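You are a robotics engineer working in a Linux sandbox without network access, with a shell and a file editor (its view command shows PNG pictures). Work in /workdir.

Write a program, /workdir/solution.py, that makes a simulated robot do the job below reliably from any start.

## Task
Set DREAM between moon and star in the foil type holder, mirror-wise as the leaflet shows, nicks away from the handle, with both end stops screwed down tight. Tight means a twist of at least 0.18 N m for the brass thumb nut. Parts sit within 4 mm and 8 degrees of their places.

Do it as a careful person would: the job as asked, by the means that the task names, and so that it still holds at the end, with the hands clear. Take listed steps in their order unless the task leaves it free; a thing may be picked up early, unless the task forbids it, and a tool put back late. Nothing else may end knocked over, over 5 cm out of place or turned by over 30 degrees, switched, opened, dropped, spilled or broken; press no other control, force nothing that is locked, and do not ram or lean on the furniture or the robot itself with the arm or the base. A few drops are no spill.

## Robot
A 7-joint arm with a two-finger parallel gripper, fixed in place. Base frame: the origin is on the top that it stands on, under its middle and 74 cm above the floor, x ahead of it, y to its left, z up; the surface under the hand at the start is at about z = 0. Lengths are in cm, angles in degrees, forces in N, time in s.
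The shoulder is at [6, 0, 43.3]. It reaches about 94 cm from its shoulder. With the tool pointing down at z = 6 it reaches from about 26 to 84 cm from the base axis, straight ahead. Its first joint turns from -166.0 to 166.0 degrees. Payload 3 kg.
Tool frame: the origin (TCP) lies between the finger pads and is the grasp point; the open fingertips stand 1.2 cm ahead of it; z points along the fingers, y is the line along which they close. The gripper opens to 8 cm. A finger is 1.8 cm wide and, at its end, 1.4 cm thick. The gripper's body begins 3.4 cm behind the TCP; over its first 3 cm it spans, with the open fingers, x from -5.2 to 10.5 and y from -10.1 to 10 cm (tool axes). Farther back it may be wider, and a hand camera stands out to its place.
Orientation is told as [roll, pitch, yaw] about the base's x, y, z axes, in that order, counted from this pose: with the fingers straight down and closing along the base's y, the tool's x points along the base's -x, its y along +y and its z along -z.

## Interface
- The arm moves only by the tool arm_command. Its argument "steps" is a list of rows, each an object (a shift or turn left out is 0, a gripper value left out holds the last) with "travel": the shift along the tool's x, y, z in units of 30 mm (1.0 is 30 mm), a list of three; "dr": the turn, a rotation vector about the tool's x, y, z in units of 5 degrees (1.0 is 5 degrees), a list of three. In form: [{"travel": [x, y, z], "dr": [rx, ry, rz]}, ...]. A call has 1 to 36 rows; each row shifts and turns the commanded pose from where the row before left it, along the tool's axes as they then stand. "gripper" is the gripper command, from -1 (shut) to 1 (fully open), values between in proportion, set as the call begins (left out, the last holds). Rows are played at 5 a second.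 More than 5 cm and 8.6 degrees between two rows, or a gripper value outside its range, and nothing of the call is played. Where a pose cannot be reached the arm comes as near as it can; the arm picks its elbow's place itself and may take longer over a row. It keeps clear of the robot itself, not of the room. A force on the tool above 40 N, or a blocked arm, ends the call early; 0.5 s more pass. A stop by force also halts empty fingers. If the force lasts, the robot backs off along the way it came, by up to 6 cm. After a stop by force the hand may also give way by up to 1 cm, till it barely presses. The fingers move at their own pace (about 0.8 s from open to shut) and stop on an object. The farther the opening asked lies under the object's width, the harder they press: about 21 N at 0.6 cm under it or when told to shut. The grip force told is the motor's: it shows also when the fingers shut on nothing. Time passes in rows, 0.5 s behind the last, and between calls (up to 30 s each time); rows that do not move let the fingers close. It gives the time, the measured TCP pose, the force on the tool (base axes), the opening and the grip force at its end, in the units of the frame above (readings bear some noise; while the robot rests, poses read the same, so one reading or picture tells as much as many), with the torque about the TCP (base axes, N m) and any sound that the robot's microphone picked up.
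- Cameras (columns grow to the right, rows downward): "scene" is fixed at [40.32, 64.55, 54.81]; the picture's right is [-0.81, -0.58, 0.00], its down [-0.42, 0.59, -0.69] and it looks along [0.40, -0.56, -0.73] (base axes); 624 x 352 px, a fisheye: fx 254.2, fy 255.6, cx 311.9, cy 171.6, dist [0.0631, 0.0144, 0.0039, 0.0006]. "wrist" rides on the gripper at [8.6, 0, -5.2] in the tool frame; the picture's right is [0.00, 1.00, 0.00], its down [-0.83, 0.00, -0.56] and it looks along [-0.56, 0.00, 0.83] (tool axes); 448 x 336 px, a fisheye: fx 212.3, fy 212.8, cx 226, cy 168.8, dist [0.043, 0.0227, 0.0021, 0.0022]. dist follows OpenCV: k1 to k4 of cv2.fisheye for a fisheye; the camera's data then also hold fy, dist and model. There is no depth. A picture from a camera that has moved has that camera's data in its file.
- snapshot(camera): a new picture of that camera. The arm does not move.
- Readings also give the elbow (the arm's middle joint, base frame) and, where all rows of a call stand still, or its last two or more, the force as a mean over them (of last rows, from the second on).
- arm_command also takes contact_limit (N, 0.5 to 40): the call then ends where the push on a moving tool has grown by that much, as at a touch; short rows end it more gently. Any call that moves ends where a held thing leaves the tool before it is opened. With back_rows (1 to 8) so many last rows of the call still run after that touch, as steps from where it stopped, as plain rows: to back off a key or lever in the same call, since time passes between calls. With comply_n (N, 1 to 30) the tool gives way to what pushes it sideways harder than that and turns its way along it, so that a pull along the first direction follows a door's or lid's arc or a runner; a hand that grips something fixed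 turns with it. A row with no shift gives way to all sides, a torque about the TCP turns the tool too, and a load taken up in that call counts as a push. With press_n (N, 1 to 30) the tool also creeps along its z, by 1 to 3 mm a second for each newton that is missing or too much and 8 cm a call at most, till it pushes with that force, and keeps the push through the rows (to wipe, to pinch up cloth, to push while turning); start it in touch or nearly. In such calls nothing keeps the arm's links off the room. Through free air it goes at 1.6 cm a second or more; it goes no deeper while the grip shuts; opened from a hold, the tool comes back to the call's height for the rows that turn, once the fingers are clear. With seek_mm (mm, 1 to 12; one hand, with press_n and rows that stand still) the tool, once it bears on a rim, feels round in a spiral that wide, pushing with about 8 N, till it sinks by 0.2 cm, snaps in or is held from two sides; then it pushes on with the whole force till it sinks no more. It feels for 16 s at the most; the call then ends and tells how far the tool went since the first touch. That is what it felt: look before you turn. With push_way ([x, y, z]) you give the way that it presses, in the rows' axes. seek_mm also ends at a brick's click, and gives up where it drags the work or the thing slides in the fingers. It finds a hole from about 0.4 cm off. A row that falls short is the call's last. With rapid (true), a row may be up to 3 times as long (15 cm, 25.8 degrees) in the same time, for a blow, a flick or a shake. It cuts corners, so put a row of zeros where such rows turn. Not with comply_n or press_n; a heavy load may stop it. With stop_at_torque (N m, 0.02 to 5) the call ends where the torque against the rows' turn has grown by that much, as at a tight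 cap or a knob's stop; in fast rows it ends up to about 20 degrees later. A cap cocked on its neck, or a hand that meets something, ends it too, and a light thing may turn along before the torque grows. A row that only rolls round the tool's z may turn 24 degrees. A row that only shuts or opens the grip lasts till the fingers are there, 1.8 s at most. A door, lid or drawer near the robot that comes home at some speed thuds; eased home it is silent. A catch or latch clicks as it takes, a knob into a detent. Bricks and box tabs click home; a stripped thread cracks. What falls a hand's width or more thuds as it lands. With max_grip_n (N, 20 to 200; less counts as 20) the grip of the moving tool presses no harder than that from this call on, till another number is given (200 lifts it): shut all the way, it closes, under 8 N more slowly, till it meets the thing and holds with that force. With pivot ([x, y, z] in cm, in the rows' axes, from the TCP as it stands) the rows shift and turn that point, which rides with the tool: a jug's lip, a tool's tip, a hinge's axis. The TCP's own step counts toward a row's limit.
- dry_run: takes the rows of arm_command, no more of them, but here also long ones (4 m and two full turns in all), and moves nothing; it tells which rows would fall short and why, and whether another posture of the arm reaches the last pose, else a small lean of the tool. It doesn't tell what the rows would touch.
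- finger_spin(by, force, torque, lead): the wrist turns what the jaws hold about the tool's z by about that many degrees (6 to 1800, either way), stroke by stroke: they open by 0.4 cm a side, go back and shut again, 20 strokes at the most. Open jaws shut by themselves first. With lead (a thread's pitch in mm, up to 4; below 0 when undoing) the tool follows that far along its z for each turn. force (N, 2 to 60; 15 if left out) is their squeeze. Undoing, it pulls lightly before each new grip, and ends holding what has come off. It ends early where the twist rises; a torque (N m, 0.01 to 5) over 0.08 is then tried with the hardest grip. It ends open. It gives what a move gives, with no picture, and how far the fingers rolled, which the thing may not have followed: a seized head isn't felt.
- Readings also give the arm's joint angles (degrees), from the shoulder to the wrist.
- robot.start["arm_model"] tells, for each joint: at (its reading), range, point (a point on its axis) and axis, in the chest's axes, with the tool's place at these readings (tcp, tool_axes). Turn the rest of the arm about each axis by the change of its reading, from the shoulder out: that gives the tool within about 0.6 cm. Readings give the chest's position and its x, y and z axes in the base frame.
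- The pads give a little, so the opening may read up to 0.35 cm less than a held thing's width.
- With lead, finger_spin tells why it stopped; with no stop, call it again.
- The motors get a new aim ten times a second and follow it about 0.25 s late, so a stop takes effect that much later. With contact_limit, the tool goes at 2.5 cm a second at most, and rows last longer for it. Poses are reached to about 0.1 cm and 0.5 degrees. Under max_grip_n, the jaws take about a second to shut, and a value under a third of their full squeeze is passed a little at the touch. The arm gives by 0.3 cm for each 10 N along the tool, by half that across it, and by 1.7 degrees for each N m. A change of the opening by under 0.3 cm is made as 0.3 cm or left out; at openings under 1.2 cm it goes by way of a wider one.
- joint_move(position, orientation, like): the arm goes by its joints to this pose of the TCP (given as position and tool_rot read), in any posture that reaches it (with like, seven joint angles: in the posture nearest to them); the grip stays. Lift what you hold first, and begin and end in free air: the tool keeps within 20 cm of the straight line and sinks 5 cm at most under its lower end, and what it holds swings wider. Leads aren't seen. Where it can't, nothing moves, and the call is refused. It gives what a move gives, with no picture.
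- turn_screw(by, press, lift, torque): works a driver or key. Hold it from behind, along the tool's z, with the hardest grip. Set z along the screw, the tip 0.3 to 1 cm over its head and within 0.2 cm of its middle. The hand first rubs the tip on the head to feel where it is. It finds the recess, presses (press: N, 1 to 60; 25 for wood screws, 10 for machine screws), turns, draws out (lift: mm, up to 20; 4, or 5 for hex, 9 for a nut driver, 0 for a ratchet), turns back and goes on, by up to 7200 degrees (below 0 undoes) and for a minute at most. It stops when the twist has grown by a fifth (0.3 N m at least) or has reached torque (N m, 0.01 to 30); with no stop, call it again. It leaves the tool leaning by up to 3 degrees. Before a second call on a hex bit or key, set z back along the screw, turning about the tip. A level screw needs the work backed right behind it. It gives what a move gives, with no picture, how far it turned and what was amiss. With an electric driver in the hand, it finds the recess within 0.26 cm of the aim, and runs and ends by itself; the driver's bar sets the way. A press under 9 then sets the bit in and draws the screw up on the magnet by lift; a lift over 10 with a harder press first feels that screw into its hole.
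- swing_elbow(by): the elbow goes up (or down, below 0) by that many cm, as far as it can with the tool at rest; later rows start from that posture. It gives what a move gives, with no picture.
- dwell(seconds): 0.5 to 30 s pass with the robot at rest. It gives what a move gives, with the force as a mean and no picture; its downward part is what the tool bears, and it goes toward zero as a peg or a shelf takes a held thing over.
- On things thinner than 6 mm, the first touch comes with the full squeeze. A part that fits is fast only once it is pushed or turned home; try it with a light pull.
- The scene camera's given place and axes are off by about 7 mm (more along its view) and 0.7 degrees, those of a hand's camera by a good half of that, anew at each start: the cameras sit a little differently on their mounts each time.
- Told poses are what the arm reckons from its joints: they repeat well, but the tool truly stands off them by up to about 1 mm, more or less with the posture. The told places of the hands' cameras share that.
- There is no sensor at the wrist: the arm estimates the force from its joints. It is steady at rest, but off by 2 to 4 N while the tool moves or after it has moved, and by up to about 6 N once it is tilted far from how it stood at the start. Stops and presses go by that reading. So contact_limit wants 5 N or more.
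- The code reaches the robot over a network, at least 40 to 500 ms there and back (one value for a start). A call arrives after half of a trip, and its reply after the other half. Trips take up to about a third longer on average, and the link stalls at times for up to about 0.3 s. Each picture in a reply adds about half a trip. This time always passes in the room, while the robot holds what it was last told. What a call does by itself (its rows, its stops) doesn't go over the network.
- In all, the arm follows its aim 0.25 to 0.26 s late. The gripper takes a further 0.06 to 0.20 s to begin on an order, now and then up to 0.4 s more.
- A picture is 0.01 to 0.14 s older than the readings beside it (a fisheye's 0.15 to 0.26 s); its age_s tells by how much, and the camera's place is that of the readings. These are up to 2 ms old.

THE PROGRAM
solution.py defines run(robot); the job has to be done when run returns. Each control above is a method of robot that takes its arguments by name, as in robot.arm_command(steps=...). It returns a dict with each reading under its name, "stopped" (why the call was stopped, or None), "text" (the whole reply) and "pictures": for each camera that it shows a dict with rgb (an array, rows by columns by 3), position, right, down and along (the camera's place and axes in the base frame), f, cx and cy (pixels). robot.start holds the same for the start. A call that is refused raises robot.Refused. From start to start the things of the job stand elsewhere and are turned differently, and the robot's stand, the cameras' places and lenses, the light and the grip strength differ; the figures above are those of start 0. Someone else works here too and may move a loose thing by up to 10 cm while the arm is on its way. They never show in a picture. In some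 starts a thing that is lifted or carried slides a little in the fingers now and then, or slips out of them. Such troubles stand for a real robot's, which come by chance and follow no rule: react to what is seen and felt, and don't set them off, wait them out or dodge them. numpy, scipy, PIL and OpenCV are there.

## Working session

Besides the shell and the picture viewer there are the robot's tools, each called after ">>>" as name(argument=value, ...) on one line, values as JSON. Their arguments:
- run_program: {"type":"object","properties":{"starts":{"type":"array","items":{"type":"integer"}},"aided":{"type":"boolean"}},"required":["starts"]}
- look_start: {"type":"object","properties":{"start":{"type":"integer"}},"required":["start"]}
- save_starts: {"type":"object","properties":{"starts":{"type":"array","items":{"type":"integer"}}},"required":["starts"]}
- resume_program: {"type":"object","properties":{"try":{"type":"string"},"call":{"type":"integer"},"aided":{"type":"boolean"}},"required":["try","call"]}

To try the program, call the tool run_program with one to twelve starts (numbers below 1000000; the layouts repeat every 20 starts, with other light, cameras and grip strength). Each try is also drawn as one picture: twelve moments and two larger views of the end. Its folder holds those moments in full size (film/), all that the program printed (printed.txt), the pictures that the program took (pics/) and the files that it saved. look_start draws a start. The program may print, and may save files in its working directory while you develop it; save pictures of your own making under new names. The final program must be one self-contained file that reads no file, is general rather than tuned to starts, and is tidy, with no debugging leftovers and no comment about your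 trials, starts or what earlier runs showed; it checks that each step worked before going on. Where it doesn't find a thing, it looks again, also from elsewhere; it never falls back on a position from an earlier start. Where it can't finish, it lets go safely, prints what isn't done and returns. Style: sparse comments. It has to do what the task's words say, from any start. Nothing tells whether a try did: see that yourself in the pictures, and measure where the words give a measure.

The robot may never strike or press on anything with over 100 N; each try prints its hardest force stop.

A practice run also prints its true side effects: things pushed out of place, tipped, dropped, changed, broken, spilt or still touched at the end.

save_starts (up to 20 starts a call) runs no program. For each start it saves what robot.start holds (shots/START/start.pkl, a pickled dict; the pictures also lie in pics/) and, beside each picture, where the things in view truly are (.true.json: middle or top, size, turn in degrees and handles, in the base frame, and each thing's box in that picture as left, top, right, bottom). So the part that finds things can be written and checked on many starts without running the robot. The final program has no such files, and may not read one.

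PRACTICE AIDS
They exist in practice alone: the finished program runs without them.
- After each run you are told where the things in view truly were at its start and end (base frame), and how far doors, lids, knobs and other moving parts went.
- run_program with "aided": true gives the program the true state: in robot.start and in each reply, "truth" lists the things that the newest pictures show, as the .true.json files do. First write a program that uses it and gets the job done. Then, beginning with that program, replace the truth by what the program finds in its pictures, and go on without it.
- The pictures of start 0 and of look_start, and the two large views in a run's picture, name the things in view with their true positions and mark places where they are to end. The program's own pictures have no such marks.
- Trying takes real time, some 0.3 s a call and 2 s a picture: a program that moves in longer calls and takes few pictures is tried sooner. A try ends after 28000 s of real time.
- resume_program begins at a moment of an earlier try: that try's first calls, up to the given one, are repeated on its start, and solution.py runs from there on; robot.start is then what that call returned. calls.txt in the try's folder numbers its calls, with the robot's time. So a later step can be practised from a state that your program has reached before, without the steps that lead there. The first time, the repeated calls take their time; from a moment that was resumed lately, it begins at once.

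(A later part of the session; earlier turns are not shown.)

>>> run_program(starts=[100,103,104,107])

```text
start 100: the program ran to its end; ended at 1114 s after 778 calls; force stops 0; side effects: none; picture: runs/015_start100/film.png
truly, at the start (base frame, cm): foil type holder middle [33.0, 30.0, 1.7], turned 0.0 degrees; star ornament middle [70.0, 16.2, 1.2], turned -69.0 degrees; brass letter m middle [-0.4, 31.6, 2.4], turned -180.0 degrees; brass letter a middle [57.2, 27.2, 2.4], turned -11.0 degrees; brass letter e middle [6.6, 31.2, 2.4], turned 3.0 degrees; brass letter r middle [-4.2, 25.1, 2.4], turned -9.0 degrees; brass letter d middle [66.7, 32.6, 2.4], turned -170.0 degrees; moon ornament middle [2.8, 24.7, 2.4], turned 84.0 degrees; black end stop middle [-2.7, 42.2, 2.5], turned 45.0 degrees; black end stop middle [60.7, 41.5, 2.5], turned -5.0 degrees; brass thumb nut middle [8.1, 42.7, 2.2], turned 110.0 degrees; brass thumb nut middle [77.5, 27.4, 1.3], turned 82.0 degrees; foil type leaflet middle [33.0, 60.0, 13.3], turned 0.0 degrees; brass letter k middle [9.8, 24.3, 2.4], turned -3.0 degrees; first type board middle [3.2, 32.2, 0.6], turned -3.0 degrees; brass letter l middle [61.2, 33.6, 2.4], turned 178.0 degrees
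truly, at the end (base frame, cm): foil type holder middle [35.9, 33.0, 1.7], turned 1.0 degrees; star ornament middle [29.3, 29.1, 3.6], turned 0.0 degrees; brass letter m middle [31.9, 29.0, 3.6], turned 0.0 degrees; brass letter a middle [34.4, 29.1, 3.6], turned 0.0 degrees; brass letter e middle [42.1, 13.1, 1.2], turned -41.0 degrees; brass letter r middle [-4.2, 25.1, 2.4], turned -9.0 degrees; brass letter d middle [66.7, 32.6, 2.4], turned -170.0 degrees; moon ornament middle [2.8, 24.7, 2.4], turned 84.0 degrees; black end stop middle [24.9, 29.0, 2.3], turned -180.0 degrees; black end stop middle [46.9, 29.3, 2.3], turned 0.0 degrees; brass thumb nut middle [23.2, 29.0, 2.7], turned -115.0 degrees; brass thumb nut middle [48.7, 29.2, 2.7], turned 77.0 degrees; brass letter p middle [64.1, 26.6, 2.4], turned -8.0 degrees; brass letter l middle [61.2, 33.6, 2.4], turned 178.0 degrees; second type board middle [64.8, 34.1, 0.6], turned -5.0 degrees; brass letter k middle [9.8, 24.3, 2.4], turned -3.0 degrees
Not done: E, moon, D, R (it did not work).

start 103: the program ran to its end; ended at 969 s after 600 calls; force stops 0; side effects: none; picture: runs/015_start103/film.png
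truly, at the start (base frame, cm): foil type holder middle [28.0, 30.0, 1.7], turned 0.0 degrees; star ornament middle [44.6, 24.2, 1.2], turned 143.0 degrees; brass letter m middle [-7.6, 30.1, 2.4], turned 177.0 degrees; brass letter a middle [51.4, 23.7, 2.4], turned -6.0 degrees; brass letter e middle [-0.7, 29.4, 2.4], turned 0.0 degrees; brass letter r middle [-11.8, 23.8, 2.4], turned -12.0 degrees; brass letter d middle [61.8, 30.5, 2.4], turned -84.0 degrees; moon ornament middle [-4.8, 23.1, 2.4], turned 81.0 degrees; black end stop middle [-8.1, 38.0, 2.5], turned -6.0 degrees; black end stop middle [50.1, 40.0, 2.5], turned 127.0 degrees; brass thumb nut middle [-12.2, 48.0, 1.0], turned -141.0 degrees; brass thumb nut middle [49.3, 28.4, 2.2], turned 82.0 degrees
truly, at the end (base frame, cm): foil type holder middle [30.3, 34.5, 1.7], turned -10.0 degrees; star ornament middle [41.8, 8.4, 1.2], turned -55.0 degrees; brass letter m middle [-7.6, 30.1, 2.4], turned 177.0 degrees; brass letter a middle [51.4, 23.7, 2.4], turned -6.0 degrees; brass letter e middle [-0.7, 29.4, 2.4], turned 0.0 degrees; brass letter r middle [-11.8, 23.8, 2.4], turned -12.0 degrees; brass letter d middle [61.8, 30.5, 2.4], turned -84.0 degrees; moon ornament middle [-4.8, 23.1, 2.4], turned 81.0 degrees; black end stop middle [18.7, 32.5, 2.3], turned 170.0 degrees; black end stop middle [40.5, 28.8, 2.3], turned -10.0 degrees; brass thumb nut middle [42.2, 28.5, 2.7], turned -70.0 degrees; brass thumb nut middle [17.0, 32.8, 2.7], turned -159.0 degrees; brass letter p middle [58.4, 23.8, 2.4], turned -3.0 degrees; brass letter l middle [54.8, 30.4, 2.4], turned -177.0 degrees; second type board middle [58.3, 31.3, 0.6], turned 0.0 degrees; brass letter k middle [2.2, 22.4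, 2.4], turned -6.0 degrees
Not done: star, M, A, E, moon, D, R (it did not work).

start 104: the program ran to its end; ended at 1164 s after 723 calls; force stops 1, the hardest at 48 N; side effects: none; picture: runs/015_start104/film.png
truly, at the start (base frame, cm): foil type holder middle [18.0, 30.0, 1.7], turned 0.0 degrees; star ornament middle [38.2, 19.6, 1.2], turned 178.0 degrees; brass letter a middle [43.7, 27.5, 2.4], turned 115.0 degrees; brass letter e middle [-7.8, 33.0, 2.4], turned 59.0 degrees; brass letter d middle [54.4, 34.1, 2.4], turned -105.0 degrees; black end stop middle [44.2, 40.0, 2.5], turned 0.0 degrees; brass thumb nut middle [45.2, 47.3, 1.0], turned 9.0 degrees; brass letter p middle [49.0, 25.5, 2.4], turned -3.0 degrees; brass letter l middle [45.5, 32.2, 2.4], turned -177.0 degrees; second type board middle [49.0, 33.0, 0.6], turned 0.0 degrees
truly, at the end (base frame, cm): foil type holder middle [18.0, 38.4, 1.7], turned 1.0 degrees; star ornament middle [11.3, 34.5, 3.6], turned 0.0 degrees; brass letter m middle [13.9, 34.5, 3.6], turned 1.0 degrees; brass letter a middle [16.4, 34.5, 3.6], turned 0.0 degrees; brass letter e middle [18.5, 34.5, 3.6], turned 0.0 degrees; brass letter r middle [20.5, 34.6, 3.6], turned 1.0 degrees; brass letter d middle [22.7, 34.6, 3.6], turned 0.0 degrees; moon ornament middle [24.8, 34.6, 3.6], turned 0.0 degrees; black end stop middle [6.9, 34.3, 2.3], turned -180.0 degrees; black end stop middle [29.0, 34.7, 2.3], turned 1.0 degrees; brass thumb nut middle [5.2, 34.3, 2.7], turned 121.0 degrees; brass thumb nut middle [30.8, 34.6, 2.7], turned -6.0 degrees; foil type leaflet middle [13.8, 58.9, 13.3], turned 2.0 degrees; first type board middle [-12.4, 31.5, 0.6], turned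 5.0 degrees; brass letter l middle [45.5, 32.2, 2.4], turned -177.0 degrees; second type board middle [49.0, 33.0, 0.6], turned 0.0 degrees
Not done: the last check and the holder's return (the holder cannot be slid to where the hand has room).

start 107: the program ran to its end; ended at 1259 s after 1047 calls; force stops 0; side effects: none; picture: runs/015_start107/film.png
truly, at the start (base frame, cm): foil type holder middle [43.0, 30.0, 1.7], turned 0.0 degrees; star ornament middle [79.6, 15.5, 1.2], turned -154.0 degrees; brass letter m middle [8.9, 30.4, 2.4], turned 178.0 degrees; brass letter a middle [68.2, 25.0, 2.4], turned 2.0 degrees; brass letter e middle [15.9, 29.8, 2.4], turned 1.0 degrees; brass letter r middle [4.9, 24.0, 2.4], turned -11.0 degrees; brass letter d middle [77.6, 33.1, 2.4], turned -76.0 degrees; moon ornament middle [11.8, 23.4, 2.4], turned 82.0 degrees; black end stop middle [8.2, 38.3, 2.5], turned -5.0 degrees; black end stop middle [65.4, 40.2, 2.5], turned -141.0 degrees; brass thumb nut middle [1.0, 45.1, 1.0], turned -147.0 degrees; brass thumb nut middle [76.6, 44.8, 2.2], turned 150.0 degrees; brass letter l middle [70.7, 32.1, 2.4], turned -169.0 degrees; brass letter p middle [75.1, 26.0, 2.4], turned 5.0 degrees; second type board middle [74.0, 33.4, 0.6], turned 8.0 degrees; foil type leaflet middle [41.9, 60.1, 13.3], turned 1.0 degrees
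truly, at the end (base frame, cm): foil type holder middle [43.0, 30.0, 1.7], turned 0.0 degrees; star ornament middle [36.5, 26.2, 3.6], turned 0.0 degrees; brass letter m middle [39.0, 26.1, 3.6], turned 0.0 degrees; brass letter a middle [41.5, 26.2, 3.6], turned 0.0 degrees; brass letter e middle [43.1, 10.0, 0.9], turned 120.0 degrees; brass letter r middle [4.9, 24.0, 2.4], turned -11.0 degrees; brass letter d middle [77.6, 33.1, 2.4], turned -76.0 degrees; moon ornament middle [11.8, 23.4, 2.4], turned 82.0 degrees; black end stop middle [32.0, 26.2, 2.3], turned -179.0 degrees; black end stop middle [54.1, 26.1, 2.3], turned 0.0 degrees; brass thumb nut middle [30.3, 26.1, 2.7], turned 83.0 degrees; brass thumb nut middle [55.8, 26.2, 2.7], turned 48.0 degrees; brass letter k middle [18.8, 22.9, 2.4], turned -5.0 degrees; brass letter l middle [70.7, 32.1, 2.4], turned -169.0 degrees; brass letter p middle [75.1, 26.0, 2.4], turned 5.0 degrees; first type board middle [12.4, 30.9, 0.6], turned -5.0 degrees
Not done: E, moon, D, R (the arm stopped on its way (stopped in row 6: the held thing left the tool; the commanded pose is now the measured one)).
```

```bash
cd /workdir && cat dev/lg; grep -n "take E" runs/015_start100/printed.txt runs/015_start100/*.txt runs/015_start100/log* 2>/dev/null | head -3; ls runs/015_start100
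```

```text
#!/bin/bash
# lg RUN FROM TO [pattern-to-exclude]
grep -v "${4:-  mv \|  id \|  thing\|?}" /workdir/runs/$1*/log.txt | awk -F'|' -v a=${2:-0} -v b=${3:-9999} '$1>=a && $1<=b' | sed 's/ up \[-\?0.0,-\?0.0,1.0\]//g; s/; the commanded pose is now the measured one//' | cut -c1-${W:-170}
runs/015_start100/log.txt:514:522|52 take E <[6.65,31.27,2.2] yaw 3.2 up [-0.0,-0.0,1.0]> close [1.0,0.0,0.0] lean 0 [0.0,0.0,0.75] 3.20
runs/015_start100/log.txt:531:538|54 take E <[41.92,13.26,1.0] yaw -91.1 up [-0.0,0.0,1.0]> close [-0.0,-1.0,-0.0] lean 0 [0.0,0.0,1.2] 3.90
runs/015_start100/log.txt:550:558|57 take E <[42.07,13.18,1.0] yaw -99.7 up [0.0,-0.0,1.0]> close [-0.0,-1.0,-0.0] lean 0 [0.0,0.0,1.2] 3.90
calls.txt
film
film.png
log.txt
pics
printed.txt
shots.pkl
solution.py
```

```bash
cd /workdir && W=150 dev/lg 015_start100 380 560
```

```text
384|40   nut 0.73 [0.02,0.0,0.05,-0.02,-0.02,-0.04]
390|40   nut 0.73 [0.02,0.0,0.02,0.01,-0.07,-0.02]
396|40   nut 0.65 [0.03,-0.01,0.01,0.06,0.18,-0.01]
402|40   nut 0.72 [0.02,-0.01,0.02,-0.02,0.17,-0.02]
409|41   holder 0.59 [0.05,0.08,-0.07,-0.01,-0.03,-0.14] <[35.84,29.29,-0.06] yaw 0.3>
409|41   confirm nut 1.63 [0.03,-0.06,0.08,-0.04,-0.0,-7.2]
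409|41 SITS nut [0.03,-0.06,0.08,-0.05,-0.0,-7.2] 719.50
411|42 take star <[69.96,16.21,1.01] yaw -68.9 up [-0.0,0.01,1.0]> close [-0.0,-1.0,-0.0] lean 0 [0.0,0.0,1.2] 3.90
417|42   confirm star 2.26 [-0.02,0.06,-0.1,0.02,0.01,-0.22]
419|42   grip 2.48 39.30
420|42   hold 0.83 [0.04,0.01,-0.11,0.01,-1.96,0.16]
428|43   holder 0.62 [-0.07,-0.08,0.14,-0.09,0.02,0.36] <[35.77,29.2,0.08] yaw 0.7>
428|43   hold 0.77 [-0.0,-0.03,0.01,0.09,0.66,0.01]
428|43   slot -6.61 6.61 -6.01
439|43   holder 0.72 [-0.01,-0.06,-0.06,0.12,0.07,-0.19] <[35.76,29.14,0.02] yaw 0.5>
439|43   confirm star 2.26 [0.1,0.02,0.03,0.0,0.02,-0.12]
439|43 SITS star [0.1,0.02,0.03,0.0,0.02,-0.12] 754.00
441|44 take M <[-0.31,31.64,2.2] yaw 179.3> close [-1.0,-0.0,-0.0] lean 0 [0.0,0.0,0.75] 4.00
443|44   confirm M 2.46 [-0.13,-0.18,-0.06,-0.07,0.0,0.86]
445|44   grip 2.57 39.00
446|44   hold 0.81 [0.02,-0.02,-0.01,0.05,-0.08,0.14]
449|45 set down <[41.9,13.19,1.04] yaw 90.0>
450|45   hold 0.61 [-0.11,-0.02,0.02,-0.24,0.44,0.0]
455|46   confirm M 1.87 [-0.09,0.04,-0.0,-0.0,-0.0,-0.06]
457|46 take M <[41.66,13.29,1.0] yaw 89.9> close [0.0,1.0,0.0] lean 0 [0.0,0.0,1.2] 3.90
463|47   confirm M 1.95 [0.31,0.12,-0.23,0.06,0.0,0.37]
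465|47   grip 2.51 38.90
466|47   hold 0.82 [-0.04,0.02,-0.13,-0.06,0.56,0.18]
474|48   holder 0.70 [0.29,-0.05,-0.01,-0.04,-0.01,-0.03] <[36.05,29.09,0.01] yaw 0.5>
474|48   hold 0.89 [0.09,-0.01,-0.02,0.15,-0.38,0.15]
474|48   confirm star 2.25 [-0.17,0.01,0.04,-0.04,-0.03,0.25]
474|48   slot -4.15 6.51 -3.55
487|48   holder 0.74 [-0.02,0.03,-0.02,-0.03,-0.01,-0.03] <[36.04,29.11,-0.01] yaw 0.4>
487|48   confirm M 2.24 [-0.08,-0.02,-0.1,0.01,0.0,-0.06]
487|48 SITS M [-0.08,-0.02,-0.1,0.01,0.0,-0.06] 812.00
489|49 take A <[57.16,27.25,2.2] yaw -11.2> close [0.0,1.0,0.0] lean 0 [0.0,0.0,1.2] 3.90
495|50   confirm A 2.36 [0.01,-0.05,-0.01,-0.0,-0.01,0.0]
497|50   grip 2.51 39.00
498|50   hold 0.90 [-0.12,0.0,0.04,0.34,0.6,0.0]
506|50   holder 0.70 [-0.01,0.0,0.03,-0.02,0.0,-0.01] <[36.02,29.12,0.02] yaw 0.4>
506|50   hold 0.75 [0.05,0.01,0.0,0.1,0.34,0.08]
506|51   confirm M 1.94 [0.03,-0.01,-0.04,-0.0,-0.0,0.15]
506|51   slot -1.64 6.66 -1.04
519|51   holder 0.73 [-0.04,-0.01,-0.03,0.02,-0.01,-0.0] <[35.99,29.1,-0.01] yaw 0.4>
519|51   confirm A 2.35 [0.05,0.04,-0.05,-0.01,-0.01,-0.27]
519|51 SITS A [0.05,0.04,-0.05,-0.01,-0.01,-0.27] 846.50
522|52 take E <[6.65,31.27,2.2] yaw 3.2> close [1.0,0.0,0.0] lean 0 [0.0,0.0,0.75] 3.20
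524|52   confirm E 2.27 [-0.11,-0.13,-0.01,-0.02,-0.0,-0.61]
526|52   grip 1.70 39.10
527|52   hold 0.65 [-0.14,-0.02,0.09,-0.09,-0.73,-0.15]
530|53 set down <[42.1,13.15,1.04] yaw -90.0>
531|53   hold 0.74 [-0.06,-0.0,-0.03,-0.14,0.81,0.16]
536|53   confirm E 1.73 [-0.16,0.04,-0.0,-0.0,-0.0,-1.07]
538|54 take E <[41.92,13.26,1.0] yaw -91.1> close [-0.0,-1.0,-0.0] lean 0 [0.0,0.0,1.2] 3.90
544|55   confirm E 1.99 [0.19,0.1,-0.11,0.04,0.0,0.77]
546|55   grip 2.48 38.90
547|55   hold 0.83 [-0.04,0.02,-0.08,0.07,-1.21,-0.01]
550|56 set down <[42.1,13.15,1.04] yaw -100.0>
551|56   hold 0.88 [-0.03,-0.01,-0.01,-0.05,-0.05,-0.01]
556|56   confirm E 1.83 [-0.04,-0.01,-0.0,0.0,0.0,0.33]
558|57 take E <[42.07,13.18,1.0] yaw -99.7> close [-0.0,-1.0,-0.0] lean 0 [0.0,0.0,1.2] 3.90
```

```bash
cd /workdir && W=150 dev/lg 015_start103 0 999 | grep -A28 -m1 "take star"; echo ======; W=190 dev/lg 015_start104 690 999 | tail -12; grep -n "force\|above" runs/015_start104/log.txt | cut -c1-220 | head -5
```

```text
409|55 take star <[44.73,24.14,1.2] yaw -97.9 up [-0.97,0.22,-0.0]> close [0.0,1.0,0.0] lean 0 [-0.75,0.0,0.0] 3.90
411|55   confirm star 1.78 [-0.08,0.05,-0.01,0.01,0.04,-0.5]
413|55   grip 2.55 29.80
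414|55   hold 0.86 [0.01,0.01,-0.03,0.07,-1.59,-0.08]
417|56 set down <[41.96,8.34,1.24] yaw 0.0 up [-0.77,0.64,0.0]>
418|56   hold 0.91 [-0.0,-0.0,-0.0,0.26,0.02,-0.06]
423|56   confirm star 1.78 [0.0,-0.04,-0.0,0.0,0.0,0.79]
425|57 take star <[41.99,8.27,1.2] yaw 129.2 up [-0.77,0.63,0.0]> close [0.0,1.0,0.0] lean 0 [-0.75,0.0,0.0] 3.90
427|57   confirm star 1.78 [-0.02,0.03,-0.02,0.03,0.03,0.46]
429|57   grip 2.55 30.20
430|57   hold 0.89 [0.05,0.02,-0.03,0.0,-2.03,-0.22]
433|58 set down <[41.96,8.34,1.24] yaw 0.0 up [-0.77,0.64,0.0]>
434|58   hold 0.87 [0.02,0.0,-0.01,0.15,-0.07,0.13]
439|58   confirm star 1.76 [0.0,-0.09,-0.0,0.0,0.0,1.33]
441|59 take star <[41.99,8.28,1.2] yaw 131.9 up [-0.78,0.62,0.0]> close [0.0,1.0,0.0] lean 0 [-0.75,0.0,0.0] 3.90
443|59   confirm star 1.75 [-0.03,-0.0,-0.01,0.04,0.03,-0.09]
445|59   grip 2.55 29.80
446|59   hold 0.86 [0.1,0.02,-0.07,0.15,-2.2,-0.06]
449|60 set down <[41.96,8.34,1.24] yaw 0.0 up [-0.77,0.64,0.0]>
450|60   hold 0.86 [-0.04,0.0,0.01,-0.0,-0.1,0.02]
455|61   confirm star 1.74 [-0.01,-0.07,-0.0,0.0,0.0,1.35]
457|61 take star <[41.99,8.28,1.2] yaw 126.9 up [-0.78,0.62,0.0]> close [0.0,1.0,0.0] lean 0 [-0.75,0.0,0.0] 3.90
459|61   confirm star 1.74 [-0.01,0.0,-0.01,0.03,0.03,-0.14]
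461|61   grip 2.55 30.00
462|62   hold 0.86 [0.11,0.02,-0.07,0.28,-1.78,-0.09]
465|62 set down <[41.96,8.34,1.24] yaw 0.0 up [-0.77,0.64,0.0]>
466|63   hold 0.87 [-0.06,0.01,0.05,0.06,0.29,-0.01]
471|63   confirm star 1.74 [-0.04,-0.07,-0.0,0.0,0.0,1.07]
473|63 take star <[41.96,8.26,1.2] yaw 129.1 up [-0.78,0.63,0.0]> close [0.0,1.0,0.0] lean 0 [-0.75,0.0,0.0] 3.90
======
722|68 SITS A [-0.04,0.03,0.09,-0.03,0.02,-0.14] 1159.80
722|68   confirm E 2.19 [0.06,-0.07,0.09,0.02,0.01,1.88]
722|68 SITS E [-0.03,-0.03,-0.08,0.02,0.0,1.28] 1159.80
722|68   confirm moon 2.22 [-0.0,-0.06,0.22,-0.0,-0.0,-1.79]
722|68 SITS moon [-0.17,-0.01,0.11,0.0,-0.0,-2.46] 1159.80
722|68   confirm D 2.19 [-0.01,-0.07,0.19,-0.0,-0.0,0.58]
722|68 SITS D [-0.09,0.03,-0.02,-0.0,-0.01,0.67] 1159.80
722|68   confirm R 2.33 [-0.07,-0.1,0.31,0.0,0.0,-0.21]
722|68 SITS R [-0.08,0.03,0.14,-0.01,0.06,-0.04] 1159.80
722|68 TROUBLE the holder cannot be slid to where the hand has room
722|68 TROUBLE the holder cannot be slid to where the hand has room
722|68 TROUBLE the holder cannot be slid to where the hand has room
69:57|19   mv 9 [20.37,34.69,2.74] [0.08,-0.06,0.92] [-0.8, -0.2, 0.3] F [0.4,0.4,-16.8] w 4.80 stopped in row 7: the force on the tool passed its limit at 48 N (the  ASTRAY
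148:148|25   mv 10 [8.95,34.55,2.38] [0.06,0.03,1.41] [0.1, -0.2, 0.2] F [-1.2,0.8,0.9] w 2.53 {'contact_limit': 6} stopped in row 6: the force on the tool changed by as much as was aske ASTRAY
156:155|25   mv 10 [9.16,34.6,2.39] [0.04,0.0,2.4] [0.1, 0.1, 0.2] F [0.3,-0.2,-1.4] w 2.53 {'contact_limit': 6} stopped in row 3: the force on the tool changed by as much as was aske ASTRAY
```

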